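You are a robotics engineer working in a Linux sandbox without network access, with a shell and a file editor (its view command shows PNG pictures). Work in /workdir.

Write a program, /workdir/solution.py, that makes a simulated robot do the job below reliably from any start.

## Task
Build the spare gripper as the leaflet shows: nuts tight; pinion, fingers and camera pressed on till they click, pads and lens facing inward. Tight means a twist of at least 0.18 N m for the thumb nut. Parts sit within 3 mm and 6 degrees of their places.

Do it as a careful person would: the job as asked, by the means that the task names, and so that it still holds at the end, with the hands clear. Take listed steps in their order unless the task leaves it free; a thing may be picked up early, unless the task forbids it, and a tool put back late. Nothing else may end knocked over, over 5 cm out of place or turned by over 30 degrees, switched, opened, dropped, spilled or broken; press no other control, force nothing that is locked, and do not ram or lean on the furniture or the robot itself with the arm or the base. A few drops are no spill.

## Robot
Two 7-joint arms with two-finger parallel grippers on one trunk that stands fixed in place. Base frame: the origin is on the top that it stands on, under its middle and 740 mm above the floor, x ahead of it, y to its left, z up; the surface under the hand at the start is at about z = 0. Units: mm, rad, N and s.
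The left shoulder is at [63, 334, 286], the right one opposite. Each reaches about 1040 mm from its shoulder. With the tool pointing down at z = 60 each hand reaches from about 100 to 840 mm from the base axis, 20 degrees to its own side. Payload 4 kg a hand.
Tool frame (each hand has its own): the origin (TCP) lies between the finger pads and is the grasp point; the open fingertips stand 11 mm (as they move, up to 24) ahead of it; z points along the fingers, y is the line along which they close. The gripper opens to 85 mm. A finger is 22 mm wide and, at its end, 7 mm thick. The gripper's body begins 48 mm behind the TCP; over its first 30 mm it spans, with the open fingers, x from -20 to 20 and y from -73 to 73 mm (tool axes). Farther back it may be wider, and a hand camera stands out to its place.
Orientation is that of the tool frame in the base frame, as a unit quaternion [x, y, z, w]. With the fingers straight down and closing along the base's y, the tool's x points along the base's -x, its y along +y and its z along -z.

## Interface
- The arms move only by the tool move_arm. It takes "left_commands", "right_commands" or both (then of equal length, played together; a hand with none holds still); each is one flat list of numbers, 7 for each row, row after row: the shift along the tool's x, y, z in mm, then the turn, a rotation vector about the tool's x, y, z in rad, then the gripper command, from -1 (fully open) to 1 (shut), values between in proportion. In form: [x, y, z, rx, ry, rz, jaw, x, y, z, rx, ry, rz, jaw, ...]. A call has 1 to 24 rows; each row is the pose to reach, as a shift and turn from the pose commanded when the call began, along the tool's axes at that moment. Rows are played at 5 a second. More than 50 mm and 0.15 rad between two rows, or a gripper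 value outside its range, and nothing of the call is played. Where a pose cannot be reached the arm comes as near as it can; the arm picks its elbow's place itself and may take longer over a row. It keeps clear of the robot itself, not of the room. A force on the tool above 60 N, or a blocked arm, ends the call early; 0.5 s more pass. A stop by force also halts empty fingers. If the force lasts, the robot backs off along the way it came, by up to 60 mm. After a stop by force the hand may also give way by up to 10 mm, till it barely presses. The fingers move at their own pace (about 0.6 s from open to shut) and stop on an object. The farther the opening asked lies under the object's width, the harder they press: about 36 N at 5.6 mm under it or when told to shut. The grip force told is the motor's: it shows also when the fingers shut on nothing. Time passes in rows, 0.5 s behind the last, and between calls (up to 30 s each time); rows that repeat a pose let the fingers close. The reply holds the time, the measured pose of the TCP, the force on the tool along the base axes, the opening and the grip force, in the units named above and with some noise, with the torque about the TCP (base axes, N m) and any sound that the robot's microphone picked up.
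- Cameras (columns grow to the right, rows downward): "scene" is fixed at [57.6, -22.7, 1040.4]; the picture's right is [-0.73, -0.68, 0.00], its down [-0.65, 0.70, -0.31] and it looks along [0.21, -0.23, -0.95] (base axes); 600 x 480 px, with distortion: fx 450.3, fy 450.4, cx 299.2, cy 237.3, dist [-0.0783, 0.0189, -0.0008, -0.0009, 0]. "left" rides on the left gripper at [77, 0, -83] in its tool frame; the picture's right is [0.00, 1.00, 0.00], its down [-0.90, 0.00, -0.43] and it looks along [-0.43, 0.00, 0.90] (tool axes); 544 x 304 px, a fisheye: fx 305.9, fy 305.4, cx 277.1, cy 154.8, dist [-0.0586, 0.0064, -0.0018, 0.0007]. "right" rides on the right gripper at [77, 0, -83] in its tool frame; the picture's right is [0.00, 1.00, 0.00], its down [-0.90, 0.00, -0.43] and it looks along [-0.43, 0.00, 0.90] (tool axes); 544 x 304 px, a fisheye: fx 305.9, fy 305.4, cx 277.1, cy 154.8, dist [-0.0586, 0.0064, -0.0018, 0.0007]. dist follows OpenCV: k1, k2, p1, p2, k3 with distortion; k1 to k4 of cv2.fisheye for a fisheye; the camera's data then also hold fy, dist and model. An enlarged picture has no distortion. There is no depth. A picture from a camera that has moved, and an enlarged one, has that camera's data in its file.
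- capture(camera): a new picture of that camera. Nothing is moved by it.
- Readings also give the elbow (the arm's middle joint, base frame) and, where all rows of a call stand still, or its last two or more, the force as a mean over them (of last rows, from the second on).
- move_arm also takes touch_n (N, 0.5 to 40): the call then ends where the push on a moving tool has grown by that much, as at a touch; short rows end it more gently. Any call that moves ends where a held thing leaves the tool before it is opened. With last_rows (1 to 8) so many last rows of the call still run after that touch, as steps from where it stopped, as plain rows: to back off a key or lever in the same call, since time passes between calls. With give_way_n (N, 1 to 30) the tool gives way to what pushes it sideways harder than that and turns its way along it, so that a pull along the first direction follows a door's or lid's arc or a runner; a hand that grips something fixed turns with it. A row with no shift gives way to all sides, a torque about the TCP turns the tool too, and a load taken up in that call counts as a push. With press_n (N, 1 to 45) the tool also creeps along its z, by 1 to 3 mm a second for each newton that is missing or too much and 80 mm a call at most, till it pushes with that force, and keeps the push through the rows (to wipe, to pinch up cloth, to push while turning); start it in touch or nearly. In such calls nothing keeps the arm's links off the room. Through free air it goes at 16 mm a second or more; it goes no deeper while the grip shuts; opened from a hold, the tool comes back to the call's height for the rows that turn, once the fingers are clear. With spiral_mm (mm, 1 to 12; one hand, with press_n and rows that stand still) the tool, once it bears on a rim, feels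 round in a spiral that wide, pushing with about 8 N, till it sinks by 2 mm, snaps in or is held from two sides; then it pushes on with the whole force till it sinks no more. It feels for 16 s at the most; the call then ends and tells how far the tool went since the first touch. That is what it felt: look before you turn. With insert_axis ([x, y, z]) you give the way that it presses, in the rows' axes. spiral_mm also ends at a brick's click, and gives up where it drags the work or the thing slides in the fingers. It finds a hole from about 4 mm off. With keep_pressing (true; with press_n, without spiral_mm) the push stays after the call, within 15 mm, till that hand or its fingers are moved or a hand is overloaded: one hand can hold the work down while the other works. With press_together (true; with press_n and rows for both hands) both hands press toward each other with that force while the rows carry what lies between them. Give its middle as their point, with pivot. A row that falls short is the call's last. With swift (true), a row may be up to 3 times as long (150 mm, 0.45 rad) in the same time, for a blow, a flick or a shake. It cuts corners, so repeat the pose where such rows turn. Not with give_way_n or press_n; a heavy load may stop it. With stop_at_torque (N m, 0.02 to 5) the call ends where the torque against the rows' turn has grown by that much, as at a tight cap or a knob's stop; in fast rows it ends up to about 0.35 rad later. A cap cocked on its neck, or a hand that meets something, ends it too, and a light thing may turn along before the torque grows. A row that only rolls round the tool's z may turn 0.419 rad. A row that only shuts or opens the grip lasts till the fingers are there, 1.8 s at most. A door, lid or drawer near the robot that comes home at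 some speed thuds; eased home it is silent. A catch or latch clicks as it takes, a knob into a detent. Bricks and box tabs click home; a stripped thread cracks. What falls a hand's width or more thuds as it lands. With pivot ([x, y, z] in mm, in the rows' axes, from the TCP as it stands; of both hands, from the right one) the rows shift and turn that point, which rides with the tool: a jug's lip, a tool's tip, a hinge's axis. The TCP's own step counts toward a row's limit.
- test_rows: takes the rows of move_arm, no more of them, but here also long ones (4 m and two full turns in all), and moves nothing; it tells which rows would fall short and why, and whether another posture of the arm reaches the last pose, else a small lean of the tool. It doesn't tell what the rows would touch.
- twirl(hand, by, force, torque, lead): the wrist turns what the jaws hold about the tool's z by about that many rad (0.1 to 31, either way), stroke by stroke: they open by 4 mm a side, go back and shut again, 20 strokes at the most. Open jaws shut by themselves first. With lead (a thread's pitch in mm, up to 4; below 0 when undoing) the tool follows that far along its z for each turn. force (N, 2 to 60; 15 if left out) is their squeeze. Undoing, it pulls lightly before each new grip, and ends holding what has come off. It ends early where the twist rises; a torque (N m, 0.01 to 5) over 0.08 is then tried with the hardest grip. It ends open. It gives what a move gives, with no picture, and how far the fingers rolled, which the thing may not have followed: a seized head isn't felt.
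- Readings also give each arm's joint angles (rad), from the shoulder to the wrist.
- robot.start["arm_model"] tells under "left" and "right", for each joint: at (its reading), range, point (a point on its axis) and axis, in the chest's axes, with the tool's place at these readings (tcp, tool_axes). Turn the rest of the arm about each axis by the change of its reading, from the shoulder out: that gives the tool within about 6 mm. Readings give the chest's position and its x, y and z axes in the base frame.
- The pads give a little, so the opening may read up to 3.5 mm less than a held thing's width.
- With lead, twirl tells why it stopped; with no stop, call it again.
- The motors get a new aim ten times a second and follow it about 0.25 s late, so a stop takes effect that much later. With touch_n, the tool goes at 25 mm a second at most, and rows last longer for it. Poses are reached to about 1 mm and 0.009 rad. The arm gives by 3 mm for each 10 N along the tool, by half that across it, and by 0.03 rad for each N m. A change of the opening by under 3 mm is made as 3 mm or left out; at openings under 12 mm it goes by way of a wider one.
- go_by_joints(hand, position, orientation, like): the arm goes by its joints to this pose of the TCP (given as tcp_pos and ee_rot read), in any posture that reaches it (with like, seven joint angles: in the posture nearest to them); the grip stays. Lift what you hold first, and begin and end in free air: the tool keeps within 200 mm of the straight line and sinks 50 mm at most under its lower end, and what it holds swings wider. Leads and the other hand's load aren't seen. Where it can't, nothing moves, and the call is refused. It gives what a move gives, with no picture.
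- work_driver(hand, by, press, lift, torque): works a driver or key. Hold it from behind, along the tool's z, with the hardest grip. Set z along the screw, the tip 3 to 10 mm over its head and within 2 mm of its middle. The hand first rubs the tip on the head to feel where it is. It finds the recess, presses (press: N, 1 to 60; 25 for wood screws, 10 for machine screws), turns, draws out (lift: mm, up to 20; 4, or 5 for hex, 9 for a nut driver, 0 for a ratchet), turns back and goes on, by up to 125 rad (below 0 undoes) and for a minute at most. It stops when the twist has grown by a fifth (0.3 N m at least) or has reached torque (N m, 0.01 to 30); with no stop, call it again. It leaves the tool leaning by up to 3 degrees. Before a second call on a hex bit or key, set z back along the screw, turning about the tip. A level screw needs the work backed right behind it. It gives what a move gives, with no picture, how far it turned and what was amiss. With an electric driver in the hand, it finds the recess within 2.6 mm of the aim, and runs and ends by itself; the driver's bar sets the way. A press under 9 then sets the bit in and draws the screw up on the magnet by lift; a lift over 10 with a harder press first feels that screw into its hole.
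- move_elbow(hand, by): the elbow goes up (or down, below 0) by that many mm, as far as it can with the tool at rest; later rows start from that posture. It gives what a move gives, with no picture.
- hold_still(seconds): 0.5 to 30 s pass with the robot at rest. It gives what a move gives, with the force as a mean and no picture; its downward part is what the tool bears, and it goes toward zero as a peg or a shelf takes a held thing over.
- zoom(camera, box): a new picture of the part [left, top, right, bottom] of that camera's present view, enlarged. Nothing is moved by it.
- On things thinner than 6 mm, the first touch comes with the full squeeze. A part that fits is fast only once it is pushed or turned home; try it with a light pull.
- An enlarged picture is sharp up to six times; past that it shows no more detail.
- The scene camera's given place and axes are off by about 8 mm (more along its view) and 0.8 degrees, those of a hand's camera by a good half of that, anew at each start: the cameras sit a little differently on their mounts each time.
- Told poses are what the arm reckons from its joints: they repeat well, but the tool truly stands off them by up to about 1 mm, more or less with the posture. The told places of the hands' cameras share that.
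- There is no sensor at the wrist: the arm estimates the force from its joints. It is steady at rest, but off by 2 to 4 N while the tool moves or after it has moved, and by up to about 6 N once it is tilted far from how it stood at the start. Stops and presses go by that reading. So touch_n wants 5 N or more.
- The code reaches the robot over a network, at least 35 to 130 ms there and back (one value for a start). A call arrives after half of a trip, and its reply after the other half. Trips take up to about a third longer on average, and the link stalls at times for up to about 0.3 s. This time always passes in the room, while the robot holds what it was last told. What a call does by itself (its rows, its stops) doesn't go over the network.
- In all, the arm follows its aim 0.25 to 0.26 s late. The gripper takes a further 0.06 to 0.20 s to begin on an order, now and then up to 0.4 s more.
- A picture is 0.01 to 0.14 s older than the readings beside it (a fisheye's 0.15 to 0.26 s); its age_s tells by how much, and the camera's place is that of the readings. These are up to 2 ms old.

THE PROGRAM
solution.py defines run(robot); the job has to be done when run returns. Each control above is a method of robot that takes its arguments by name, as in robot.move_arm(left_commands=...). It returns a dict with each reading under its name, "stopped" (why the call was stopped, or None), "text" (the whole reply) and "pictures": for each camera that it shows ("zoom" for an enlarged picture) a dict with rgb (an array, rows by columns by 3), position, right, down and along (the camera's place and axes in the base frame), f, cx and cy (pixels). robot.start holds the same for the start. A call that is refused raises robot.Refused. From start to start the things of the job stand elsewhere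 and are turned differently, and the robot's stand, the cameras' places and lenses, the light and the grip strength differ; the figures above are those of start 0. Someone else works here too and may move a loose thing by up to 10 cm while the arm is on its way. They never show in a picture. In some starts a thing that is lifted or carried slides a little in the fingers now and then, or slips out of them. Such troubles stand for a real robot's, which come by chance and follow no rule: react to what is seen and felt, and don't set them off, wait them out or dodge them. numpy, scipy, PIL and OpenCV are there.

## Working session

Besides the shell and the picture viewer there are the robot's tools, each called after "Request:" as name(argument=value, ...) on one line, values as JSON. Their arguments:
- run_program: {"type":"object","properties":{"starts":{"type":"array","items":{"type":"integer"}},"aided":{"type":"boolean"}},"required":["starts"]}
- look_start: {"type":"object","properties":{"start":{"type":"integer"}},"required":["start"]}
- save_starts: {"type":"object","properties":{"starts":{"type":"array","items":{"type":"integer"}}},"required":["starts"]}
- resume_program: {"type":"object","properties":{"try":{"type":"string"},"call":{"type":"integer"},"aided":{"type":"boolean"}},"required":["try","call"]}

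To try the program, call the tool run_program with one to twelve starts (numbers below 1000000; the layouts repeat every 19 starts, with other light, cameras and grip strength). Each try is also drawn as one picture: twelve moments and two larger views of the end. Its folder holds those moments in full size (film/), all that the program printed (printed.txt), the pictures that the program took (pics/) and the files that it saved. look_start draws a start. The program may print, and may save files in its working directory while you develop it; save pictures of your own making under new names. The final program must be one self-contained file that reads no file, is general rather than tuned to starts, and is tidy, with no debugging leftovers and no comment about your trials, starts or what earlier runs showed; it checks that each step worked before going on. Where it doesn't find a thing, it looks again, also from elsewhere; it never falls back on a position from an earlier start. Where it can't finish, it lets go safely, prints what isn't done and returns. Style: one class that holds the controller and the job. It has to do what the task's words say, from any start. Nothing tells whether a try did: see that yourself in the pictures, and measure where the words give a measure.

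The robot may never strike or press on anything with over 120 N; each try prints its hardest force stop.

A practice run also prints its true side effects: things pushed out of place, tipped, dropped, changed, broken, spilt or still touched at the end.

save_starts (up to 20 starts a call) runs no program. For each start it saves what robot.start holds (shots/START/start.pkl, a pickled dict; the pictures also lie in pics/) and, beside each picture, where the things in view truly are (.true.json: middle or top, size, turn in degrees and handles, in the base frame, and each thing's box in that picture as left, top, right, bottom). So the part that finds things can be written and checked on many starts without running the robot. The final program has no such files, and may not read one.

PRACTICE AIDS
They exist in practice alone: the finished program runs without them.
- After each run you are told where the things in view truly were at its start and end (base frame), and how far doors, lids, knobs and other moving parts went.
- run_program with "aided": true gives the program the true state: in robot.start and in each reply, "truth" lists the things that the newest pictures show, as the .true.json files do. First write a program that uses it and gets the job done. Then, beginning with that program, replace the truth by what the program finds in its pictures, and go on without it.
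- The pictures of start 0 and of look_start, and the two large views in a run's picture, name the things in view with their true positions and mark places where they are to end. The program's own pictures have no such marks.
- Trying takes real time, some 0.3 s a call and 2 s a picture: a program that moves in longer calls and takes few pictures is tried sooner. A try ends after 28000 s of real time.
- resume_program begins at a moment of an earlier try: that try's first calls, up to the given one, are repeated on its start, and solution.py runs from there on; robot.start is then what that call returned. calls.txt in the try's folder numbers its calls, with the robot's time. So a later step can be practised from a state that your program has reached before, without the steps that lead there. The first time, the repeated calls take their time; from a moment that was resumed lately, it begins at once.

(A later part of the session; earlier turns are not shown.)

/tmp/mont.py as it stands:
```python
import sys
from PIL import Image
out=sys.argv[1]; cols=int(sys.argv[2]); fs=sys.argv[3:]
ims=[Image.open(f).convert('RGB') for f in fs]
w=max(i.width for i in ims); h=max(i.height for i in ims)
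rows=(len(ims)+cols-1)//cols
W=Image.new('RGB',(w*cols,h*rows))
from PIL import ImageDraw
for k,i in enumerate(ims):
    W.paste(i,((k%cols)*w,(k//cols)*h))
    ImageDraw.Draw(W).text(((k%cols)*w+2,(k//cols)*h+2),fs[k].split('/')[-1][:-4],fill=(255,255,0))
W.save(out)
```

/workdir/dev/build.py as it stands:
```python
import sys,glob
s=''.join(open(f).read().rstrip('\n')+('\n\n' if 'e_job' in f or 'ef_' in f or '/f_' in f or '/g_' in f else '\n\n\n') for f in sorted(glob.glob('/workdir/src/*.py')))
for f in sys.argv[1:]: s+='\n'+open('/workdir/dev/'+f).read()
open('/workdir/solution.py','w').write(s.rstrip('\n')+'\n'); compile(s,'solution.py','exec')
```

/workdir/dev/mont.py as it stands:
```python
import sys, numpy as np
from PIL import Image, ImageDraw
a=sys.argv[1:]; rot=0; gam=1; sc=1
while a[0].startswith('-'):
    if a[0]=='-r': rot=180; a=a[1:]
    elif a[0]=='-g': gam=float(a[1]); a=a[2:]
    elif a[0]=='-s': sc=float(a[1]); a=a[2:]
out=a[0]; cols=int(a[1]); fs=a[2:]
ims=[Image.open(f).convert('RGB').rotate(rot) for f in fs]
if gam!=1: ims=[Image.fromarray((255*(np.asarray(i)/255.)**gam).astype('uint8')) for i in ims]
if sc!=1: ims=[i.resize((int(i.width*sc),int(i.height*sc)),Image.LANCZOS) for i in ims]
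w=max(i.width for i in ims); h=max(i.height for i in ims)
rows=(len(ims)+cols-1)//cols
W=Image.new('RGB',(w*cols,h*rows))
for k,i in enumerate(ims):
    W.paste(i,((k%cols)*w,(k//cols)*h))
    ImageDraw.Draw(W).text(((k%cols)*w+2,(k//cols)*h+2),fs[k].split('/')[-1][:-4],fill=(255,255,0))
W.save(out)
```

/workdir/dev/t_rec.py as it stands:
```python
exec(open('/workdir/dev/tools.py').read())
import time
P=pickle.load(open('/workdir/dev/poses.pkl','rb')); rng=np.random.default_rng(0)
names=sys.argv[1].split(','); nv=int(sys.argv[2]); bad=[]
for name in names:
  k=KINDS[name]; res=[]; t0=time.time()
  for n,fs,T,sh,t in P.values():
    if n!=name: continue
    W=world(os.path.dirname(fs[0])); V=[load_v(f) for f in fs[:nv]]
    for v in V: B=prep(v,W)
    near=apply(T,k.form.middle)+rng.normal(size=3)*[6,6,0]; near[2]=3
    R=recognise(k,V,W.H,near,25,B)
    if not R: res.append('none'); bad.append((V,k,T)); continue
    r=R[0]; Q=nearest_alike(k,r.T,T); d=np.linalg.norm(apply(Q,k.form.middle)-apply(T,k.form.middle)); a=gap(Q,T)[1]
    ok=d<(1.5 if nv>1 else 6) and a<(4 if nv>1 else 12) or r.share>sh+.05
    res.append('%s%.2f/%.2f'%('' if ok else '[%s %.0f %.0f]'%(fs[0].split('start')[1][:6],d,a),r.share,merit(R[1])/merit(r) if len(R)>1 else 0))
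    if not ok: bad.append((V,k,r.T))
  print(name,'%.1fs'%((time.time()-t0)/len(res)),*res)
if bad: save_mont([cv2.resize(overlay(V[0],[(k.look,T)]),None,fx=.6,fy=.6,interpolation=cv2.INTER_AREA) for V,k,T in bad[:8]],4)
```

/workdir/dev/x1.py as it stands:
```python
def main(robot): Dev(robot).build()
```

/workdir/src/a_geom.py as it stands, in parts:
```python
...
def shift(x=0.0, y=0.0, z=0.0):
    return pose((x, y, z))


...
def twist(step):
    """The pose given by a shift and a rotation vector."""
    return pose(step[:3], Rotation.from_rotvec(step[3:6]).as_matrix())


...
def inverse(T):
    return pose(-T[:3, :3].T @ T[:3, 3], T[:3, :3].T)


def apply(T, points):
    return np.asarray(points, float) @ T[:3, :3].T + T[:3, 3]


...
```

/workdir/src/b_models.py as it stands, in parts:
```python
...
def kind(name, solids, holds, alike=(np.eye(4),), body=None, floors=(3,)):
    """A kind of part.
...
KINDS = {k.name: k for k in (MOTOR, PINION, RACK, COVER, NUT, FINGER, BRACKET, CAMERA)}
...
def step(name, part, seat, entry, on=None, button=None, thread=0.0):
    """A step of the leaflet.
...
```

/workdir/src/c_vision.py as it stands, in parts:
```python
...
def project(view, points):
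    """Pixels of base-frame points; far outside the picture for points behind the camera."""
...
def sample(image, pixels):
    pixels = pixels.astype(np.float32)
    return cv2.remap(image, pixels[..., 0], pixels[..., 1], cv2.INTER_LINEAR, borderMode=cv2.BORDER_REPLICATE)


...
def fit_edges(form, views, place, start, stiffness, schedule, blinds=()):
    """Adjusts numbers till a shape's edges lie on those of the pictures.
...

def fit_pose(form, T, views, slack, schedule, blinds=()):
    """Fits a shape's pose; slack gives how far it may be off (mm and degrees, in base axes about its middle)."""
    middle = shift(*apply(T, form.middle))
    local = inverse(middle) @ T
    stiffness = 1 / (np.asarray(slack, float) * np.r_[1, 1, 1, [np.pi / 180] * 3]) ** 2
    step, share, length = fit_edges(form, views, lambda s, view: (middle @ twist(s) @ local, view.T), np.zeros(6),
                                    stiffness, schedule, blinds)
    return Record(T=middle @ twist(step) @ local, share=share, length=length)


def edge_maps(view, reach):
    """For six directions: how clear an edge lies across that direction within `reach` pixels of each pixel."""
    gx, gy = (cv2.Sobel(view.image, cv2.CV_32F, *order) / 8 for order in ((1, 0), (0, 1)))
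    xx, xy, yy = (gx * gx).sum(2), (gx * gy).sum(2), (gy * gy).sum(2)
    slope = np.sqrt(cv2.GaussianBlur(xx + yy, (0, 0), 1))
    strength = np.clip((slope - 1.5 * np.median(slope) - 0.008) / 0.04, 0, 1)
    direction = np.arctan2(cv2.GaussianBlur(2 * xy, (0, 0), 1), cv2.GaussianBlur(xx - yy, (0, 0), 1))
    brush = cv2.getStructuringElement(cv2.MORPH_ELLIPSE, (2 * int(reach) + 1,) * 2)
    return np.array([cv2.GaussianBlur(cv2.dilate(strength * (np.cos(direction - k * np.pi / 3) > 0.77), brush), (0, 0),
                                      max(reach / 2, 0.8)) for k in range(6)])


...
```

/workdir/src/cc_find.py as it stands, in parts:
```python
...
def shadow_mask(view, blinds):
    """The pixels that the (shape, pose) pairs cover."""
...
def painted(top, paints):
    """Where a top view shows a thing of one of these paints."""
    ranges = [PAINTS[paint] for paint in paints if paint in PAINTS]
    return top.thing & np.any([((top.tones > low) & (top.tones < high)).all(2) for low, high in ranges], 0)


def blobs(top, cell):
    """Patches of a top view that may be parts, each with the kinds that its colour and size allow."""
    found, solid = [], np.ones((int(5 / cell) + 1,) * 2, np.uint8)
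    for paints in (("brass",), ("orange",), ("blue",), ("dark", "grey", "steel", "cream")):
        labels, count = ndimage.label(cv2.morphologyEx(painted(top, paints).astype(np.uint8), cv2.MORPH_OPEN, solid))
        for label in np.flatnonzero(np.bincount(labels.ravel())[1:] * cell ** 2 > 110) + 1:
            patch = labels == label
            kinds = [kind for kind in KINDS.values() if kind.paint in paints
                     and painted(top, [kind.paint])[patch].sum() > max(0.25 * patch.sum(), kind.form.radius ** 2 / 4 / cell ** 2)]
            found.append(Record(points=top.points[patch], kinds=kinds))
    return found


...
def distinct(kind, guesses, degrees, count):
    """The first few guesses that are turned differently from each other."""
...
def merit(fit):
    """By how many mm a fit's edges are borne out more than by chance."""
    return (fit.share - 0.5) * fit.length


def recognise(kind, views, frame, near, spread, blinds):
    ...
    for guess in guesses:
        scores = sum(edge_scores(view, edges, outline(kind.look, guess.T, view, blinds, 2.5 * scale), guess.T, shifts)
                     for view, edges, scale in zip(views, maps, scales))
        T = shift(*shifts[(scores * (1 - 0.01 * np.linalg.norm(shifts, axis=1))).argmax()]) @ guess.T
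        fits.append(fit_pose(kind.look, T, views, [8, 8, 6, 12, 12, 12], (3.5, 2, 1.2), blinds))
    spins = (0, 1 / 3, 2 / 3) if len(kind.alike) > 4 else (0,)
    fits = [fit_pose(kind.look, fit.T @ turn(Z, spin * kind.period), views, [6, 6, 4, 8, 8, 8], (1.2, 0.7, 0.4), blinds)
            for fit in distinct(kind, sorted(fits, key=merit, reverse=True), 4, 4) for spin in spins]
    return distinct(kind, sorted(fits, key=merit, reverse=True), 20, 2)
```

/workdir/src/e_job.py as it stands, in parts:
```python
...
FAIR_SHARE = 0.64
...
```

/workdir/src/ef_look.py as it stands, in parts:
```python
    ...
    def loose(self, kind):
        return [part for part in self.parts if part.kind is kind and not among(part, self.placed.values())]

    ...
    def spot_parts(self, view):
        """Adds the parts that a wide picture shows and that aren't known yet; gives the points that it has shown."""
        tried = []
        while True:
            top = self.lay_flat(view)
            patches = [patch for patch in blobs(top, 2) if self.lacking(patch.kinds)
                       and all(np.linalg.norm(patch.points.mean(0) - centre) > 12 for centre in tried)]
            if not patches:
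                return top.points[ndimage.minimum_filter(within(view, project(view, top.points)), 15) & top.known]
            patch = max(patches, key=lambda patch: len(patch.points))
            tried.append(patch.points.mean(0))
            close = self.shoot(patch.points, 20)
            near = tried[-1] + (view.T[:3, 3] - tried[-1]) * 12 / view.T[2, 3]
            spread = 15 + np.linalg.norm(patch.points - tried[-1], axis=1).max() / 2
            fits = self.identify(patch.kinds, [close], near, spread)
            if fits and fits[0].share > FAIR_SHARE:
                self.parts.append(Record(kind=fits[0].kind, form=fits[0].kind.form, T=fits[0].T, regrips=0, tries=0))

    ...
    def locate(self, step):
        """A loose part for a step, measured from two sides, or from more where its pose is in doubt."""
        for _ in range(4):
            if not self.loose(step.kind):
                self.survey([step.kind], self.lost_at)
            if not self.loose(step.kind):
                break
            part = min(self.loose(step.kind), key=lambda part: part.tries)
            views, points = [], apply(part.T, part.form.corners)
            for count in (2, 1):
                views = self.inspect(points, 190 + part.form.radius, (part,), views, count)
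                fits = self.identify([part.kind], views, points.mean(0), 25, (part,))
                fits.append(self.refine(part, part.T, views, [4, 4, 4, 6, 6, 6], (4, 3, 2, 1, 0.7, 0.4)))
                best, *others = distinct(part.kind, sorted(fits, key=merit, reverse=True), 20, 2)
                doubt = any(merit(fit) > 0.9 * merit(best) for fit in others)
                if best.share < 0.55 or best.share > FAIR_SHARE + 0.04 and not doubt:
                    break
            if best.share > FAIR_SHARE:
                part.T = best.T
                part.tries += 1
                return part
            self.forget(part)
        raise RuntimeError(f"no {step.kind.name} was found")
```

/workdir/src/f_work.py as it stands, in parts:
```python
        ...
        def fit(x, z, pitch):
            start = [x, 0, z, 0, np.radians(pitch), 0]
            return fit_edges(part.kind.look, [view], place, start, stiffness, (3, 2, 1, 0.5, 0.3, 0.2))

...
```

```bash
cd /workdir && for s in 0 3; do echo == $s; grep -v '^  #' runs/019_start$s/log.txt | cut -c1-200; done; for s in 11 16; do grep 'ident\|TROUB\|real' runs/019_start$s/log.txt | cut -c1-200;done
```

```text
== 0
===== getting ready 0.00
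calib 0.82 [ 1.62 -0.33  1.76 -0.36 -0.6   0.09]
calib 0.82 [-2.38  4.6   4.   -0.22 -0.22  0.14]
fit 1 housing share 0.79 len 4749 change [-0.08  0.12  1.4   0.01 -0.06 -0.18]
ident 3 [153. 104.  15.] ['motor', 'cover'] cover 0.83/211 cover 0.86/156 cover 0.81/138 TRUE [-0.8 -0.6  2.2] tilt 0 cpu 0.82
ident 4 [ -18. -106.   15.] ['motor', 'rack', 'nut', 'camera'] motor 0.85/180 camera 0.71/47 camera 0.66/41 TRUE [ 0.4 -0.4 -0.7] tilt 16 cpu 1.86
ident 5 [156.  27.  15.] ['finger'] finger 0.96/153 finger 0.71/62 TRUE [-0.4 -0.8 -1.5] tilt 92 cpu 0.41
ident 6 [-57. 144.  15.] ['nut', 'camera'] camera 0.71/31 camera 0.57/17 nut 0.46/-4 TRUE [  50.9 -153.    -0.4] tilt 0 cpu 0.59
ident 7 [ -33. -167.   15.] ['nut'] nut 0.94/62 nut 0.69/24 TRUE [-0.2 -0.5 -0.3] tilt 0 cpu 0.36
survey 2 5 parts
ident 9 [-91. 169.  15.] ['nut', 'camera'] camera 0.73/24 camera 0.59/8 nut 0.50/0 TRUE [  52.4 -153.     2.6] tilt 0 cpu 0.74
ident 10 [-252. -136.   15.] ['nut'] nut 0.97/49 nut 0.64/25 TRUE [ 0.3 -0.3 -1.3] tilt 0 cpu 0.29
ident 11 [-228.  141.   15.] ['pinion'] pinion 0.89/109 pinion 0.45/-8 TRUE [-0.  -1.4  1.1] tilt 20 cpu 0.58
survey 8 8 parts
ident 13 [314. -43.  15.] ['finger'] finger 0.98/156 finger 0.51/4 TRUE [ 0.6 -0.7  0.6] tilt 86 cpu 0.51
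ident 14 [225. 200.  15.] ['motor', 'rack', 'nut', 'camera'] rack 0.83/110 nut 0.38/-13 nut 0.34/-13 TRUE [-0.2 -1.2 -0.7] tilt 0 cpu 1.40
ident 15 [232. -11.  15.] ['bracket'] bracket 0.95/62 bracket 0.94/61 bracket 0.60/12 TRUE [ 0.5 -1.   0.4] tilt 0 cpu 0.64
survey 12 11 parts
ident 17 [ 94. 188.  15.] ['motor', 'rack', 'nut', 'camera'] camera 0.92/106 camera 0.78/66 nut 0.25/-25 TRUE [-0.1 -0.3  0.1] tilt 0 cpu 1.75
survey 16 12 parts
survey 18 12 parts
survey 19 12 parts
survey 20 12 parts
survey 21 12 parts
survey 22 12 parts
survey 23 12 parts
survey 24 12 parts
survey 25 12 parts
survey 26 12 parts
survey 27 12 parts
survey 28 12 parts
ident 30 [538. 191.  15.] ['rack', 'nut', 'camera'] nut 0.25/-21 nut 0.23/-29 rack 0.24/-48 TRUE [-217.5  571.6   -4.5] tilt 0 cpu 1.53
survey 29 12 parts
survey 31 12 parts
survey 32 12 parts
ident 34 [-79. 170.  15.] ['motor', 'rack', 'nut', 'camera'] rack 0.90/96 rack 0.52/9 nut 0.34/-14 TRUE [ 1.6 -1.1 -0.2] tilt 5 cpu 1.54
survey 33 13 parts
SAVED getting_ready call 115
['cover', 'motor', 'finger', 'camera', 'nut', 'camera', 'nut', 'pinion', 'finger', 'rack', 'bracket', 'camera', 'rack']
real 159.78 24.78
== 3
===== getting ready 0.00
calib 0.86 [ 2.65  4.4   7.04  0.4   0.   -0.17]
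calib 0.81 [ 2.47  4.    9.09 -0.63 -0.02  0.02]
fit 1 housing share 0.61 len 5044 change [-1.34 -0.36 -0.58  0.   -0.04  0.38]
ident 3 [152. 100.  15.] ['motor', 'cover'] cover 0.93/220 cover 0.92/218 cover 0.56/37 TRUE [ 0.1  1.1 -0.3] tilt 0 cpu 0.81
ident 4 [-74. 130.  15.] ['finger'] finger 0.93/125 finger 0.66/48 TRUE [-0.2  0.1  0.9] tilt 92 cpu 0.37
ident 5 [ 46. 154.  15.] ['rack', 'nut', 'camera'] rack 0.80/127 rack 0.61/31 nut 0.46/-4 TRUE [ 1.1  1.3 -1.9] tilt 5 cpu 0.98
ident 6 [-13. 144.  15.] ['pinion'] pinion 0.78/117 pinion 0.50/-1 TRUE [-0.   0.6  0.4] tilt 16 cpu 0.39
ident 7 [ -94. -220.   15.] ['nut'] nut 0.71/17 nut 0.51/1 TRUE [-1.6  3.2 -3.2] tilt 0 cpu 0.29
survey 2 5 parts
ident 9 [-264. -219.   15.] ['rack', 'nut', 'camera'] rack 0.81/91 nut 0.44/-6 nut 0.40/-11 TRUE [-1.   1.9 -2.3] tilt 0 cpu 0.93
ident 10 [-139.  221.   15.] ['motor', 'camera'] motor 0.88/79 camera 0.76/46 camera 0.81/42 TRUE [-0.1  0.9 -0.9] tilt 0 cpu 0.74
ident 11 [-179.   76.   15.] ['rack', 'nut', 'camera'] nut 0.94/64 nut 0.78/36 rack 0.21/-53 TRUE [-0.1  1.4 -0.2] tilt 0 cpu 0.69
survey 8 8 parts
ident 13 [317.  98.  15.] ['finger'] finger 0.87/145 finger 0.50/-0 TRUE [ 1.5  2.3 -0.3] tilt 92 cpu 0.44
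ident 14 [249. -49.  15.] ['bracket'] bracket 0.96/75 bracket 0.96/73 bracket 0.79/36 TRUE [7.6 2.1 4.6] tilt 0 cpu 0.64
ident 15 [190. 243.  15.] ['motor', 'rack', 'nut', 'camera'] camera 0.59/21 camera 0.58/21 nut 0.27/-28 TRUE [ 0.  -2.4  6.2] tilt 0 cpu 1.67
survey 12 10 parts
survey 16 10 parts
survey 17 10 parts
ident 19 [325. 530.  15.] ['motor', 'rack', 'nut', 'camera'] camera 0.42/-7 nut 0.35/-13 nut 0.21/-16 TRUE [-309.   195.8   -3.7] tilt 0 cpu 1.38
ident 20 [190. 246.  15.] ['motor', 'rack', 'nut', 'camera'] camera 0.75/58 camera 0.63/34 nut 0.27/-25 TRUE [ 1.5  0.6 -0.9] tilt 0 cpu 1.59
survey 18 11 parts
SAVED getting_ready call 66
['cover', 'finger', 'rack', 'pinion', 'nut', 'rack', 'motor', 'nut', 'finger', 'bracket', 'camera']
real 89.47 19.14
ident 3 [  39. -149.   15.] ['finger'] finger 0.89/121 finger 0.54/9 TRUE [-0.3  0.7 -1.7] tilt 92 cpu 0.43
ident 4 [ 34. 116.  15.] ['finger'] finger 0.88/113 finger 0.63/32 TRUE [ 0.2  0.  -1.6] tilt 98 cpu 0.32
ident 5 [ -59. -216.   15.] ['nut'] nut 0.94/58 nut 0.58/14 TRUE [-0.4  0.4 -1.3] tilt 0 cpu 0.39
ident 6 [ -84. -143.   15.] ['nut', 'camera'] nut 0.90/58 nut 0.67/24 TRUE [-0.5  0.9 -0.7] tilt 0 cpu 0.41
ident 7 [-294.  114.   15.] ['motor', 'nut', 'camera'] motor 0.61/17 camera 0.68/12 camera 0.61/11 TRUE [-119.2    3.4    7.8] tilt 10 cpu 0.99
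ident 9 [193.  99.  15.] ['motor', 'cover'] cover 0.91/303 cover 0.90/301 motor 0.37/-56 TRUE [0.9 1.4 2. ] tilt 0 cpu 1.15
ident 10 [288. -20.  15.] ['bracket'] bracket 0.88/62 bracket 0.92/54 bracket 0.88/47 TRUE [1.4 1.9 7.5] tilt 0 cpu 0.72
ident 11 [-35. 154.  15.] ['motor', 'nut', 'camera'] camera 0.87/65 camera 0.60/23 motor 0.64/16 TRUE [-0.4 -0.1  0.1] tilt 12 cpu 1.26
ident 12 [-95. 203.  15.] ['pinion'] pinion 0.87/82 pinion 0.37/-42 TRUE [-0.1 -0.2  1.8] tilt 0 cpu 0.51
ident 14 [-303. -164.   15.] ['rack', 'nut', 'camera'] rack 0.82/128 rack 0.50/-0 camera 0.42/-15 TRUE [-0.4 -0.4 -1.5] tilt 0 cpu 1.17
ident 15 [-308.   86.   15.] ['rack', 'nut', 'camera'] rack 0.80/98 nut 0.40/-9 nut 0.41/-9 TRUE [ 0.4 -0.5 -0.8] tilt 16 cpu 1.13
ident 16 [-308.  -13.   15.] ['motor', 'camera'] motor 0.93/148 motor 0.66/52 camera 0.71/32 TRUE [-0.2 -0.4  0.6] tilt 10 cpu 0.94
real 71.94 16.67
ident 3 [183. 109.  15.] ['motor', 'cover'] cover 0.89/247 cover 0.93/240 cover 0.63/78 TRUE [ 0.  -0.8  1.1] tilt 0 cpu 1.23
ident 4 [186. -29.  15.] ['finger'] finger 0.94/130 finger 0.79/62 TRUE [ 1.2 -1.5 -1.9] tilt 92 cpu 0.42
ident 5 [ 57. -97.  15.] ['finger'] finger 0.91/142 finger 0.55/18 TRUE [ 0.8 -1.1 -0.6] tilt 98 cpu 0.50
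ident 6 [-178.   19.   15.] ['rack', 'nut'] rack 0.87/110 nut 0.63/11 nut 0.60/10 TRUE [ 0.3 -1.  -1.2] tilt 0 cpu 0.69
ident 7 [ -81. -109.   15.] ['nut', 'camera'] nut 0.95/41 nut 0.56/7 camera 0.45/-5 TRUE [ 0.5 -0.8 -1.3] tilt 0 cpu 0.59
ident 9 [  1. 208.  15.] ['motor', 'cover', 'nut', 'camera'] motor 0.90/198 motor 0.70/83 camera 0.63/33 TRUE [ 0.2 -1.4 -0.8] tilt 0 cpu 1.87
ident 10 [-234.  202.   15.] ['motor', 'rack', 'nut', 'camera'] rack 0.88/158 rack 0.49/-3 camera 0.38/-16 TRUE [ 0.9 -1.  -1.4] tilt 0 cpu 1.53
ident 11 [-345.  171.   15.] ['nut', 'camera'] nut 0.96/69 nut 0.76/33 camera 0.19/-49 TRUE [ 0.1 -1.6 -0.2] tilt 0 cpu 0.50
ident 12 [-125.  227.   15.] ['pinion'] pinion 0.91/135 pinion 0.46/-15 TRUE [-0.  -1.4  0.4] tilt 0 cpu 0.61
ident 14 [536. 336.  15.] ['rack', 'nut', 'camera'] nut 0.38/-11 nut 0.31/-15 camera 0.15/-50 TRUE [-337.8  605.7   -5. ] tilt 0 cpu 1.08
ident 15 [536.  28.  15.] ['nut', 'camera'] camera 0.46/-4 camera 0.46/-4 nut 0.33/-16 TRUE [-133.9  196.1   -2.4] tilt 0 cpu 0.56
ident 16 [275. -15.  15.] ['bracket'] bracket 0.97/89 bracket 0.97/88 bracket 0.89/62 TRUE [-0.9 -1.2  0.6] tilt 0 cpu 0.62
ident 19 [368. -63.  15.] ['motor', 'rack', 'nut', 'camera'] camera 0.94/88 camera 0.73/54 motor 0.66/26 TRUE [-1.2  0.4  0.7] tilt 0 cpu 1.43
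real 89.10 19.60
```

```bash
cd /workdir && R=runs/019_start0; python dev/mont.py -s 0.8 /tmp/a.png 3 $R/f002_wide.jpg $R/f006_0_ident.jpg $R/f009_0_ident.jpg runs/019_start11/f007_0_ident.jpg runs/019_start3/f001_0_housing.jpg runs/019_start3/f001_1_housing.jpg
```

```text
(no output)
```

View /tmp/a.png

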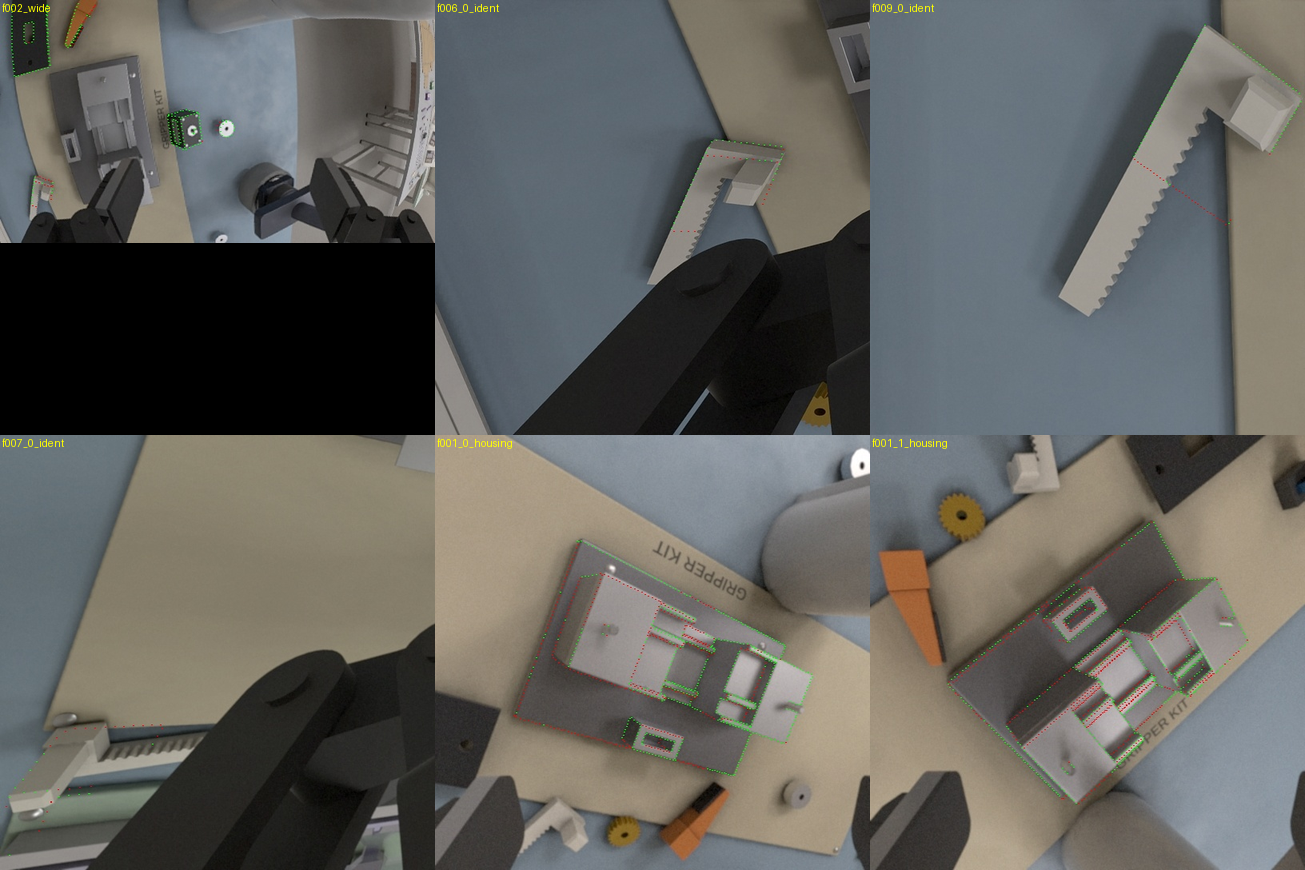

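```bash
cd /workdir && cat > dev/ed.py <<'E'
def sub(p, a, b, n=1):
    p='/workdir/'+p; s=open(p).read(); assert a in s, (p, a); open(p,'w').write(s.replace(a,b,n))
def cut(p, a, b, new):
    p='/workdir/'+p; s=open(p).read(); i=s.index(a); j=s.index(b,i+1) if b else len(s); open(p,'w').write(s[:i]+new+s[j:])
E
python - <<'E'
exec(open('/workdir/dev/ed.py').read())
cut('src/c_vision.py','def fit_pose','def edge_maps','''def fit_pose(form, T, views, slack, schedule, blinds=()):
    """Fits a shape's pose; slack gives how far it may be off (mm and degrees, in base axes about its middle).

    Of several pictures each may see it shifted a little, since the arm's readings are off with its posture.
    """
    middle = shift(*apply(T, form.middle))
    local, count = inverse(middle) @ T, len(views) if len(views) > 1 else 0
    stiffness = 1 / np.r_[np.array(slack) * np.r_[1, 1, 1, [np.pi / 180] * 3], [0.6] * 2 * count] ** 2
    order = {id(view): k for k, view in enumerate(views)}

    def place(numbers, view):
        aside = view.T[:3, :2] @ numbers[6:].reshape(-1, 2)[order[id(view)]] if count else np.zeros(3)
        return shift(*aside) @ middle @ twist(numbers) @ local, view.T

    numbers, share, length = fit_edges(form, views, place, np.zeros(len(stiffness)), stiffness, schedule, blinds)
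    return Record(T=middle @ twist(numbers) @ local, share=share, length=length)


''')
p='src/cc_find.py'
sub(p,'''            kinds = [kind for kind in KINDS.values() if kind.paint in paints
                     and painted(top, [kind.paint])[patch].sum() > max(0.25 * patch.sum(), kind.form.radius ** 2 / 4 / cell ** 2)]
''','''            kinds = [kind for kind in KINDS.values() if kind.paint in paints and painted(top, [kind.paint])[patch].mean() > 0.2]
''')
sub(p,'each with the kinds that its colour and size allow','each with the kinds that its colour allows')
sub(p,'''    return distinct(kind, sorted(fits, key=merit, reverse=True), 20, 2)''','''    for fit in fits:
        inside = [(sample(shadow_mask(view, [(kind.look, fit.T)]), project(view, top.points)) > 0.5) & top.known
                  for view, top in zip(views, tops)]
        fit.filled = sum((top.thing & cells).sum() for top, cells in zip(tops, inside)) / max(np.sum(inside), 1)
    return distinct(kind, sorted(fits, key=merit, reverse=True), 20, 2)''')
sub('dev/t_rec.py',"'%s%.2f/%.2f'%(","'%s%.2f/%.2f/%.2f'%(")
sub('dev/t_rec.py',",r.share,merit(R[1])",",r.share,r.filled,merit(R[1])")
E
python dev/t_rec.py motor,pinion,rack,cover 2 > /tmp/o1 & python dev/t_rec.py nut,finger,bracket,camera 2; wait; cat /tmp/o1
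```

```text
nut 1.2s 0.96/0.80/0.34 0.96/0.77/0.35 0.97/0.80/0.25 0.98/0.90/0.28 0.97/0.79/0.28 0.96/0.71/0.00 0.97/0.80/0.23 0.91/0.78/0.17 0.98/0.80/0.25 0.95/0.81/0.25 0.98/0.82/0.27 0.96/0.83/0.21 0.97/0.82/0.23 0.88/0.63/-0.48 0.95/0.76/0.30 0.94/0.71/0.35 0.97/0.80/0.22 0.96/0.80/0.26 0.94/0.80/0.25 0.96/0.79/0.26
finger 1.1s 0.88/1.00/-0.10 0.87/1.00/-0.10 0.90/0.99/-0.02 0.89/1.00/-0.19 0.88/1.00/-0.29 0.89/1.00/0.04 0.95/1.00/0.04 0.92/1.00/-0.07 0.92/0.99/-0.02 0.82/1.00/-0.09 0.93/1.00/-0.11 0.88/1.00/0.10 0.90/1.00/0.16 0.86/1.00/0.09 0.91/1.00/-0.12 0.90/1.00/-0.12 0.89/1.00/0.01 0.89/1.00/0.01 0.88/1.00/0.01 0.95/1.00/-0.06
bracket 0.6s 0.91/1.00/0.53 0.90/1.00/0.24 0.87/1.00/0.40 0.93/1.00/0.44 0.89/1.00/0.55 0.91/1.00/0.66 0.84/1.00/0.57 0.88/1.00/0.43 0.93/1.00/0.22 0.90/1.00/0.56
camera 0.9s 0.92/0.99/0.64 0.88/0.97/0.63 0.89/0.96/0.48 0.82/0.97/0.34 0.89/0.97/0.57 0.88/0.99/0.68 0.81/0.98/0.49 0.92/0.98/0.61 0.91/0.97/0.56 0.82/0.94/0.57
motor 1.1s 0.93/0.97/0.36 0.87/0.98/0.52 0.90/0.98/0.35 0.86/0.99/0.35 0.83/0.98/0.19 0.91/0.87/0.38 0.83/0.99/0.47 0.91/0.99/0.51 [30/p00 6 160]0.50/0.85/-80.97 0.85/0.99/0.56
pinion 2.6s 0.94/1.00/-0.02 0.93/1.00/-0.48 0.93/1.00/-0.11 0.94/1.00/-0.46 0.93/1.00/-0.57 0.95/1.00/-0.14 0.91/1.00/-0.63 0.96/1.00/-0.09 0.95/1.00/-0.33 0.91/1.00/-0.31
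rack 0.6s 0.83/1.00/-0.11 0.83/0.97/-0.14 0.81/0.99/-0.17 0.79/0.88/-0.04 0.85/1.00/-0.04 0.84/1.00/-0.04 0.86/1.00/-0.59 0.81/0.95/-0.32 0.86/1.00/-0.44 0.85/1.00/-0.15 0.84/0.99/-0.35 0.81/1.00/-0.39 0.82/0.94/-0.38 0.84/1.00/-0.18 0.86/1.00/0.09 0.85/1.00/-0.14 0.85/0.99/-0.14 0.86/0.82/-0.43 0.83/1.00/-0.23
cover 0.6s 0.94/0.98/0.52 0.93/0.97/-0.04 0.91/1.00/-0.38 0.95/0.98/-0.24 0.89/0.98/-0.20 0.89/0.98/0.00 0.90/0.99/-0.81 0.92/0.99/-0.23 0.95/0.99/-0.47 0.93/0.99/-0.51
```

```bash
cd /workdir && python - <<'E'
exec(open('/workdir/dev/ed.py').read())
p='src/cc_find.py'
sub(p,'''        fit.filled = sum((top.thing & cells).sum() for top, cells in zip(tops, inside)) / max(np.sum(inside), 1)
''','''        filled = sum((top.thing & cells).sum() for top, cells in zip(tops, inside)) / max(np.sum(inside), 1)
        fit.share -= 0.7 * max((0.7 if kind.paint == "steel" else 0.87) - filled, 0)
''')
sub('dev/t_rec.py',"'%s%.2f/%.2f/%.2f'%(","'%s%.2f/%.2f'%(")
sub('dev/t_rec.py',",r.share,r.filled,merit(R[1])",",r.share,merit(R[1])")
p='src/ef_look.py'
sub(p,'''            if not self.loose(step.kind):
                break
''','''            if not self.loose(step.kind):
                self.parts = list(self.placed.values())
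                break
''')
sub(p,"if fits and fits[0].share > FAIR_SHARE:","if fits and fits[0].share > FAIR_SHARE + 0.06:")
E
python dev/build.py devrun.py x1.py
```

```text
(no output)
```

Request:
run_program(starts=[0,1,2,4], aided=true)

```text
start 0: the program ran to its end; ended at 2052 s after 1181 calls; force stops 0; side effects: none; picture: runs/020_start0/film.png
truly, at the start (base frame, mm): servo motor middle [138.0, -155.0, 26.0], turned -90.0 degrees; toothed rack middle [440.0, -404.0, 16.0], turned -98.0 degrees; toothed rack middle [387.0, -90.0, 20.0], turned 56.0 degrees; slotted cover middle [337.0, -360.0, 21.0], turned -90.0 degrees; camera bracket middle [257.0, -410.0, 47.0], turned -90.0 degrees; thumb nut middle [101.0, 81.0, 8.0], turned -44.0 degrees; gripper finger middle [191.0, -482.0, 13.0], turned -150.0 degrees; thumb nut middle [69.0, -137.0, 8.0], turned -160.0 degrees; gripper finger middle [265.0, -324.0, 16.0], turned 143.0 degrees; brass pinion middle [378.0, 61.0, 9.0], turned 134.0 degrees; wrist camera middle [424.0, -261.0, 15.0], turned -161.0 degrees; gripper leaflet middle [586.0, -92.0, 133.0], turned -97.0 degrees; small peg board middle [262.0, 191.0, 79.0], turned 180.0 degrees; gripper housing middle [249.0, -170.0, 47.0], turned -90.0 degrees
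truly, at the end (base frame, mm): servo motor middle [237.0, -171.0, 47.0], turned -90.0 degrees; slotted cover middle [237.0, -170.0, 75.0], turned -90.0 degrees; camera bracket middle [409.0, -74.0, 38.0], turned -90.0 degrees; thumb nut middle [236.0, -96.0, 85.0], turned -47.0 degrees; gripper finger middle [237.0, -134.0, 112.0], turned -89.0 degrees; thumb nut middle [237.0, -244.0, 85.0], turned 180.0 degrees; gripper finger middle [236.0, -204.0, 112.0], turned 89.0 degrees; wrist camera middle [424.0, -261.0, 15.0], turned -161.0 degrees; stand foot middle [246.0, 450.0, 21.0], turned -90.0 degrees; small peg board middle [262.0, 191.0, 79.0], turned 180.0 degrees; hexagon plug middle [301.0, 298.0, 18.0], turned -90.0 degrees; hexagon plug middle [301.0, 238.0, 18.0], turned -90.0 degrees; hexagon plug middle [211.0, 298.0, 18.0], turned -90.0 degrees
#126 pinion: no way to press on the pinion
#350 first nut: move_arm was refused: row 1 steps farther than a row can; nothing moved
#518 second nut: move_arm was refused: row 1 steps farther than a row can; nothing moved
#695 second finger: go_by_joints was refused: it found no way there; nothing moved
#697 second finger: go_by_joints was refused: it found no way there; nothing moved
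#797 bracket: the bracket does not go in
#852 bracket: the bracket does not go in
#906 bracket: the bracket does not go in
#946 bracket: the hand met something on its way down
#1003 bracket: the bracket does not go in
#1063 bracket: the bracket does not go in
#1120 bracket: the bracket does not go in
#1168 bracket: the bracket has slid too far in the jaws
#1181 Not done: bracket, camera

start 1: the program ran to its end; ended at 2037 s after 1157 calls; force stops 0; side effects: none; picture: runs/020_start1/film.png
truly, at the start (base frame, mm): servo motor middle [459.0, 106.0, 23.0], turned 30.0 degrees; toothed rack middle [406.0, -91.0, 20.0], turned -168.0 degrees; toothed rack middle [153.0, 181.0, 22.0], turned 135.0 degrees; slotted cover middle [337.0, -260.0, 21.0], turned -90.0 degrees; camera bracket middle [257.0, -310.0, 47.0], turned -90.0 degrees; thumb nut middle [418.0, 213.0, 8.0], turned -100.0 degrees; gripper finger middle [127.0, -128.0, 10.0], turned 131.0 degrees; thumb nut middle [275.0, 229.0, 8.0], turned -124.0 degrees; gripper finger middle [470.0, -200.0, 10.0], turned -169.0 degrees; brass pinion middle [363.0, 92.0, 11.0], turned 161.0 degrees; wrist camera middle [261.0, -240.0, 21.0], turned -129.0 degrees; gripper leaflet middle [650.0, -180.0, 133.0], turned -98.0 degrees; small peg board middle [262.0, 291.0, 79.0], turned 180.0 degrees; gripper housing middle [249.0, -70.0, 47.0], turned -90.0 degrees
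truly, at the end (base frame, mm): servo motor middle [237.0, -70.0, 47.0], turned 90.0 degrees; slotted cover middle [237.0, -69.0, 75.0], turned -90.0 degrees; camera bracket middle [417.0, -71.0, 38.0], turned -135.0 degrees; thumb nut middle [237.0, -144.0, 85.0], turned -116.0 degrees; gripper finger middle [237.0, -106.0, 112.0], turned 90.0 degrees; thumb nut middle [237.0, 4.0, 85.0], turned -152.0 degrees; gripper finger middle [237.0, -36.0, 112.0], turned -90.0 degrees; wrist camera middle [261.0, -240.0, 21.0], turned -129.0 degrees; small peg board middle [262.0, 291.0, 79.0], turned 180.0 degrees; stand foot middle [246.0, 550.0, 21.0], turned -90.0 degrees; hexagon plug middle [211.0, 398.0, 18.0], turned -90.0 degrees; hexagon plug middle [301.0, 398.0, 18.0], turned -90.0 degrees; hexagon plug middle [211.0, 338.0, 18.0], turned -90.0 degrees; hexagon plug middle [301.0, 338.0, 18.0], turned -90.0 degrees
#347 first nut: move_arm was refused: row 1 steps farther than a row can; nothing moved
#489 second nut: move_arm was refused: row 1 steps farther than a row can; nothing moved
#523 second nut: move_arm was refused: row 1 steps farther than a row can; nothing moved
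#561 second nut: the second nut does not sit in its place
#599 second nut: the second nut does not sit in its place
#822 bracket: the bracket does not go in
#876 bracket: the bracket does not go in
#930 bracket: the bracket does not go in
#987 bracket: the bracket does not go in
#1027 bracket: the hand met something on its way down
#1081 bracket: the bracket does not sit in its place
#1112 bracket: the hand met something on its way down
#1145 bracket: the bracket has slid too far in the jaws
#1157 Not done: bracket, camera

start 2: the program ran to its end; ended at 2163 s after 1189 calls; force stops 0; side effects: none; picture: runs/020_start2/film.png
truly, at the start (base frame, mm): servo motor middle [100.0, -232.0, 23.0], turned 147.0 degrees; toothed rack middle [316.0, 107.0, 16.0], turned 91.0 degrees; toothed rack middle [218.0, 174.0, 16.0], turned -96.0 degrees; slotted cover middle [422.0, -158.0, 21.0], turned -45.0 degrees; camera bracket middle [401.0, -250.0, 47.0], turned -45.0 degrees; thumb nut middle [150.0, -182.0, 8.0], turned 61.0 degrees; gripper finger middle [322.0, -285.0, 16.0], turned -3.0 degrees; thumb nut middle [10.0, 146.0, 8.0], turned -11.0 degrees; gripper finger middle [465.0, -85.0, 10.0], turned 176.0 degrees; brass pinion middle [289.0, 19.0, 11.0], turned -20.0 degrees; wrist camera middle [506.0, -276.0, 15.0], turned 175.0 degrees; gripper leaflet middle [474.0, 189.0, 133.0], turned -49.0 degrees; gripper housing middle [226.0, -85.0, 47.0], turned -45.0 degrees
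truly, at the end (base frame, mm): servo motor middle [217.0, -95.0, 47.0], turned 135.0 degrees; toothed rack middle [223.0, -89.0, 78.0], turned 135.0 degrees; toothed rack middle [210.0, -99.0, 78.0], turned -45.0 degrees; slotted cover middle [217.0, -95.0, 75.0], turned -45.0 degrees; camera bracket middle [264.0, -38.0, 56.0], turned -45.0 degrees; thumb nut middle [269.0, -147.0, 85.0], turned 43.0 degrees; gripper finger middle [241.0, -118.0, 112.0], turned 135.0 degrees; thumb nut middle [165.0, -42.0, 85.0], turned -49.0 degrees; gripper finger middle [192.0, -70.0, 112.0], turned -45.0 degrees; wrist camera middle [506.0, -276.0, 15.0], turned 175.0 degrees; stand leaflet middle [100.0, 665.0, 133.0], turned -45.0 degrees
#356 first nut: move_arm was refused: row 1 steps farther than a row can; nothing moved
#522 second nut: move_arm was refused: row 1 steps farther than a row can; nothing moved
#550 second nut: move_arm was refused: row 1 steps farther than a row can; nothing moved
#607 first finger: go_by_joints was refused: it found no way there; nothing moved
#801 bracket: the bracket does not go in
#858 bracket: the bracket does not go in
#912 bracket: the bracket does not go in
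#966 bracket: the bracket does not go in
#1023 bracket: the bracket does not go in
#1077 bracket: the bracket does not go in
#1131 bracket: the bracket does not go in
#1185 bracket: the bracket does not sit in its place
#1189 Not done: bracket, camera

start 4: the program ran to its end; ended at 2184 s after 1294 calls; force stops 0; side effects: none; picture: runs/020_start4/film.png
truly, at the start (base frame, mm): servo motor middle [405.0, 196.0, 15.0], turned 104.0 degrees; toothed rack middle [167.0, 113.0, 20.0], turned 28.0 degrees; toothed rack middle [457.0, -151.0, 16.0], turned 137.0 degrees; slotted cover middle [326.0, -270.0, 21.0], turned -91.0 degrees; camera bracket middle [257.0, -310.0, 47.0], turned -90.0 degrees; thumb nut middle [469.0, 84.0, 8.0], turned -121.0 degrees; gripper finger middle [359.0, -52.0, 16.0], turned -57.0 degrees; thumb nut middle [143.0, 223.0, 8.0], turned 28.0 degrees; gripper finger middle [162.0, 27.0, 16.0], turned 137.0 degrees; brass pinion middle [305.0, 211.0, 11.0], turned -178.0 degrees; wrist camera middle [99.0, -96.0, 15.0], turned -26.0 degrees; small peg board middle [262.0, 291.0, 79.0], turned 180.0 degrees; gripper leaflet middle [669.0, -88.0, 133.0], turned -92.0 degrees; gripper housing middle [249.0, -70.0, 47.0], turned -90.0 degrees; hexagon plug middle [301.0, 338.0, 18.0], turned -90.0 degrees; hexagon plug middle [301.0, 398.0, 18.0], turned -90.0 degrees
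truly, at the end (base frame, mm): servo motor middle [237.0, -70.0, 47.0], turned 90.0 degrees; toothed rack middle [228.0, -68.0, 78.0], turned -90.0 degrees; slotted cover middle [237.0, -71.0, 75.0], turned -90.0 degrees; camera bracket middle [423.0, -87.0, 38.0], turned 135.0 degrees; thumb nut middle [237.0, 4.0, 85.0], turned -151.0 degrees; gripper finger middle [236.0, -35.0, 112.0], turned -90.0 degrees; thumb nut middle [236.0, -144.0, 85.0], turned 0.0 degrees; gripper finger middle [237.0, -105.0, 112.0], turned 90.0 degrees; wrist camera middle [99.0, -96.0, 15.0], turned -26.0 degrees; small peg board middle [262.0, 291.0, 79.0], turned 180.0 degrees; stand foot middle [246.0, 550.0, 21.0], turned -90.0 degrees; hexagon plug middle [211.0, 398.0, 18.0], turned -90.0 degrees; hexagon plug middle [301.0, 398.0, 18.0], turned -90.0 degrees; hexagon plug middle [211.0, 338.0, 18.0], turned -90.0 degrees; hexagon plug middle [301.0, 338.0, 18.0], turned -90.0 degrees
#90 motor: go_by_joints was refused: it found no way there; nothing moved
#395 first nut: move_arm was refused: row 1 steps farther than a row can; nothing moved
#454 second nut: the jaws did not close on the nut as planned
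#577 second nut: move_arm was refused: row 1 steps farther than a row can; nothing moved
#622 second nut: the second nut does not sit in its place
#644 second nut: move_arm was refused: row 1 steps farther than a row can; nothing moved
#753 first finger: the finger has slid too far in the jaws
#788 first finger: the finger has slid too far in the jaws
#859 second finger: the right arm was stopped on its way: stopped (right hand): the held thing left the tool; the commanded pose is now the measured one
#951 bracket: the bracket does not go in
#1005 bracket: the bracket does not go in
#1059 bracket: the bracket does not go in
#1118 bracket: the bracket does not go in
#1158 bracket: the hand met something on its way down
#1214 bracket: the bracket does not go in
#1245 bracket: the hand met something on its way down
#1280 bracket: the bracket has slid too far in the jaws
#1294 Not done: bracket, camera
```

```bash
cd /workdir; awk '/===== bracket/{f=1} f' runs/020_start2/log.txt | grep -v 'hold_\|test_\|go_by' | sed 's/ M \[[^]]*\]//' | cut -c1-220 | head -42; grep 'CHECK.*bracket\|^real' runs/020_start*/log.txt; awk '/===== bracket/{f=1} f' runs/020_start1/log.txt | grep '^left' | awk '{printf "%s ", $NF}'
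```

```text
===== bracket 1260.50
ident 121 [241.  18.  63.] ['bracket'] bracket 0.90/106 bracket 0.89/106 bracket 0.72/45 TRUE [ 0.3 -0.6  0.8] tilt 0 cpu 1.14
fit 122 bracket share 0.90 len 269 change [ 0.95 -1.17  1.34  0.3   0.42  0.71]
LOCATED bracket [239.95  19.89  46.18] tilt 0 TRUE [ 0.3 -0.6  0.8] tilt 0
plan 0.23 right leans 0.08 0.05 w 24 to [-0.  60.1 18. ] cpu 0.22
  #765 1281.60 move_ r  [240.14  19.73 127.78] lean 0 F [2.0, -0.6, 2.5] w 36.40 g 0.00  
fit 123 bracket share 0.95 len 132 change [-0.11  0.2   0.03 -0.08 -0.13 -0.02]
  #767 1282.50 move_ r  [240.01  19.18 107.68] lean 0 F [0.3, 0.7, 2.9] w 36.40 g 0.00  
  #768 1284.70 move_ r {'touch_n': 10} [239.88  19.63  72.48] lean 0 F [-0.1, 0.5, 1.0] w 36.40 g 0.10  
  #769 1285.80 move_ r  [239.81  19.56  72.58] lean 0 F [0.1, 0.4, 1.2] w 24.00 g 38.80  
  #770 1287.00 move_ r {'touch_n': 18} [240.09  19.55  85.18] lean 0 F [-0.3, 0.3, 0.0] w 24.00 g 38.60  
  #771 1288.40 move_ r  [239.72  19.73 127.58] lean 0 F [0.9, 0.4, 1.0] w 24.00 g 38.90  
load 124 share 0.73 [-0.23 -0.01 -0.65] [ 0.12 -0.75  0.04]
load 125 share 0.72 [ 0.72  0.01 -0.71] [-0.03  0.04  0.05]
fit 126 housing share 0.70 len 1203 change [-0.07 -0.15 -0.06  0.01 -0.01 -0.11]
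  #778 1294.10 move_ r  [  0.22  58.7  108.55] lean 1 F [0.8, 1.4, 1.1] w 24.00 g 38.90  
  #779 1296.20 move_ r {'touch_n': 6} [-0.14 59.2  85.25] lean 1 F [-0.5, -0.3, 3.3] w 24.00 g 39.00  stopped in row 8 (right hand): TOUCH
left [-0.11 -0.29  4.85]
  #780 1298.40 move_ r {'press_n': 8} [-0.14 59.49 85.15] lean 1 F [-0.9, -1.1, 7.6] w 24.00 g 38.90  
left [-0.11 -0.01  4.75]
  #781 1315.20 move_ r {'press_n': 8, 'spiral_mm': 2.5} [-1.13 59.91 85.45] lean 1 F [3.2, -5.6, 8.7] w 24.00 g 38.50  the right tool went since the first touch: [-0.3, 1.0, 0.1]
left [-1.1   0.41  5.05]
  #782 1316.50 move_ r  [ -0.77  59.69 103.85] lean 1 F [2.5, -2.8, -1.1] w 24.00 g 39.10  
  #783 1317.60 move_ r  [ -1.04  61.09 159.55] lean 1 F [-0.7, 0.4, 0.8] w 24.00 g 39.10  
load 127 share 0.72 [ 0.11  0.   -0.22] [-0.02 -0.29  0.01]
fit 128 housing share 0.72 len 1133 change [ 0.04 -0.17 -0.11  0.01 -0.01 -0.15]
  #787 1320.30 move_ r  [ -1.69  59.91 109.31] lean 1 F [0.8, 0.0, 1.6] w 24.00 g 39.10  
  #788 1321.50 move_ r {'touch_n': 6} [ -1.76  59.56 106.41] lean 1 F [-0.7, 0.5, 3.0] w 24.00 g 38.80  stopped in row 3 (right hand): TOUCH
left [-1.73  0.24 26.23]
  #789 1323.60 move_ r {'press_n': 8} [ -1.97  60.33 106.31] lean 1 F [-0.9, -0.3, 7.5] w 24.00 g 39.00  
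left [-1.95  1.02 26.13]
  #790 1330.10 move_ r {'press_n': 8, 'spiral_mm': 2.5} [ 0.64 59.99 85.41] lean 1 F [0.2, 0.3, 1.7] w 24.00 g 39.00  the right tool went since the first touch: [1.6, -2.1, -20.8] | stopped in row 8 (right hand): it sank
STOPPED 790 move_arm stopped in row 8 (right hand): it sank and bears again, or is held from two sides; the commanded pose is now the measured one
left [0.66 0.68 5.23]
  #791 1331.40 move_ r  [ -0.2   58.57 108.11] lean 1 F [1.2, 0.1, -0.7] w 24.00 g 38.70  
  #792 1332.40 move_ r  [  0.09  59.68 158.71] lean 0 F [0.9, -1.2, -0.1] w 24.00 g 38.90  
load 129 share 0.74 [0.09 0.01 0.15] [-0.01  0.43  0.06]
fit 130 housing share 0.70 len 1167 change [-0.02 -0.15 -0.07  0.   -0.01 -0.12]
  #796 1335.40 move_ r  [  0.46  59.25 108.67] lean 1 F [1.0, -0.7, 0.1] w 24.00 g 38.40  
  #797 1337.60 move_ r {'touch_n': 6} [ 0.03 59.41 85.37] lean 1 F [-0.1, -0.8, 2.1] w 24.00 g 38.90  stopped in row 8 (right hand): TOUCH
left [0.06 0.07 5.04]
  #798 1339.80 move_ r {'press_n': 8} [-0.05 59.62 85.27] lean 1 F [-0.2, -1.7, 6.5] w 24.00 g 38.60  
runs/020_start0/log.txt:real 1758.75 144.96
runs/020_start1/log.txt:CHECK 187 bracket None tilt 1.1 share 0.43 clicked False TRUE [ 0.7  1.8 -0.1] tilt 0
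runs/020_start1/log.txt:CHECK 189 bracket None tilt 1.1 share 0.49 clicked False TRUE [ 0.7  1.8 -0.1] tilt 0
runs/020_start1/log.txt:real 1702.19 163.75
runs/020_start2/log.txt:CHECK 207 bracket None tilt 0.8 share 0.75 clicked False TRUE [-0.8  0.7 -0.2] tilt 0
runs/020_start2/log.txt:real 1887.02 159.23
runs/020_start4/log.txt:real 1861.71 179.65
4.88] 4.78] 4.58] ] ] ] 25.76] 25.56] 4.86] 1.89] ] ] ] 25.56] 25.46] 5.06] 4.58] 4.48] 4.48] 1.92] 4.45] 4.35] 4.15] 4.38] 4.28] 4.38] 4.41] 4.31] 3.91] 1.77] ] ] ] 5.31] 5.21] 5.11] 4.99] 4.89] 4.79] 1.47] 4.45] 4.35] 4.25] 2.08] 24.04] 23.94] 3.28] 23.34] 23.24] ] -3.16] -3.75] 
```

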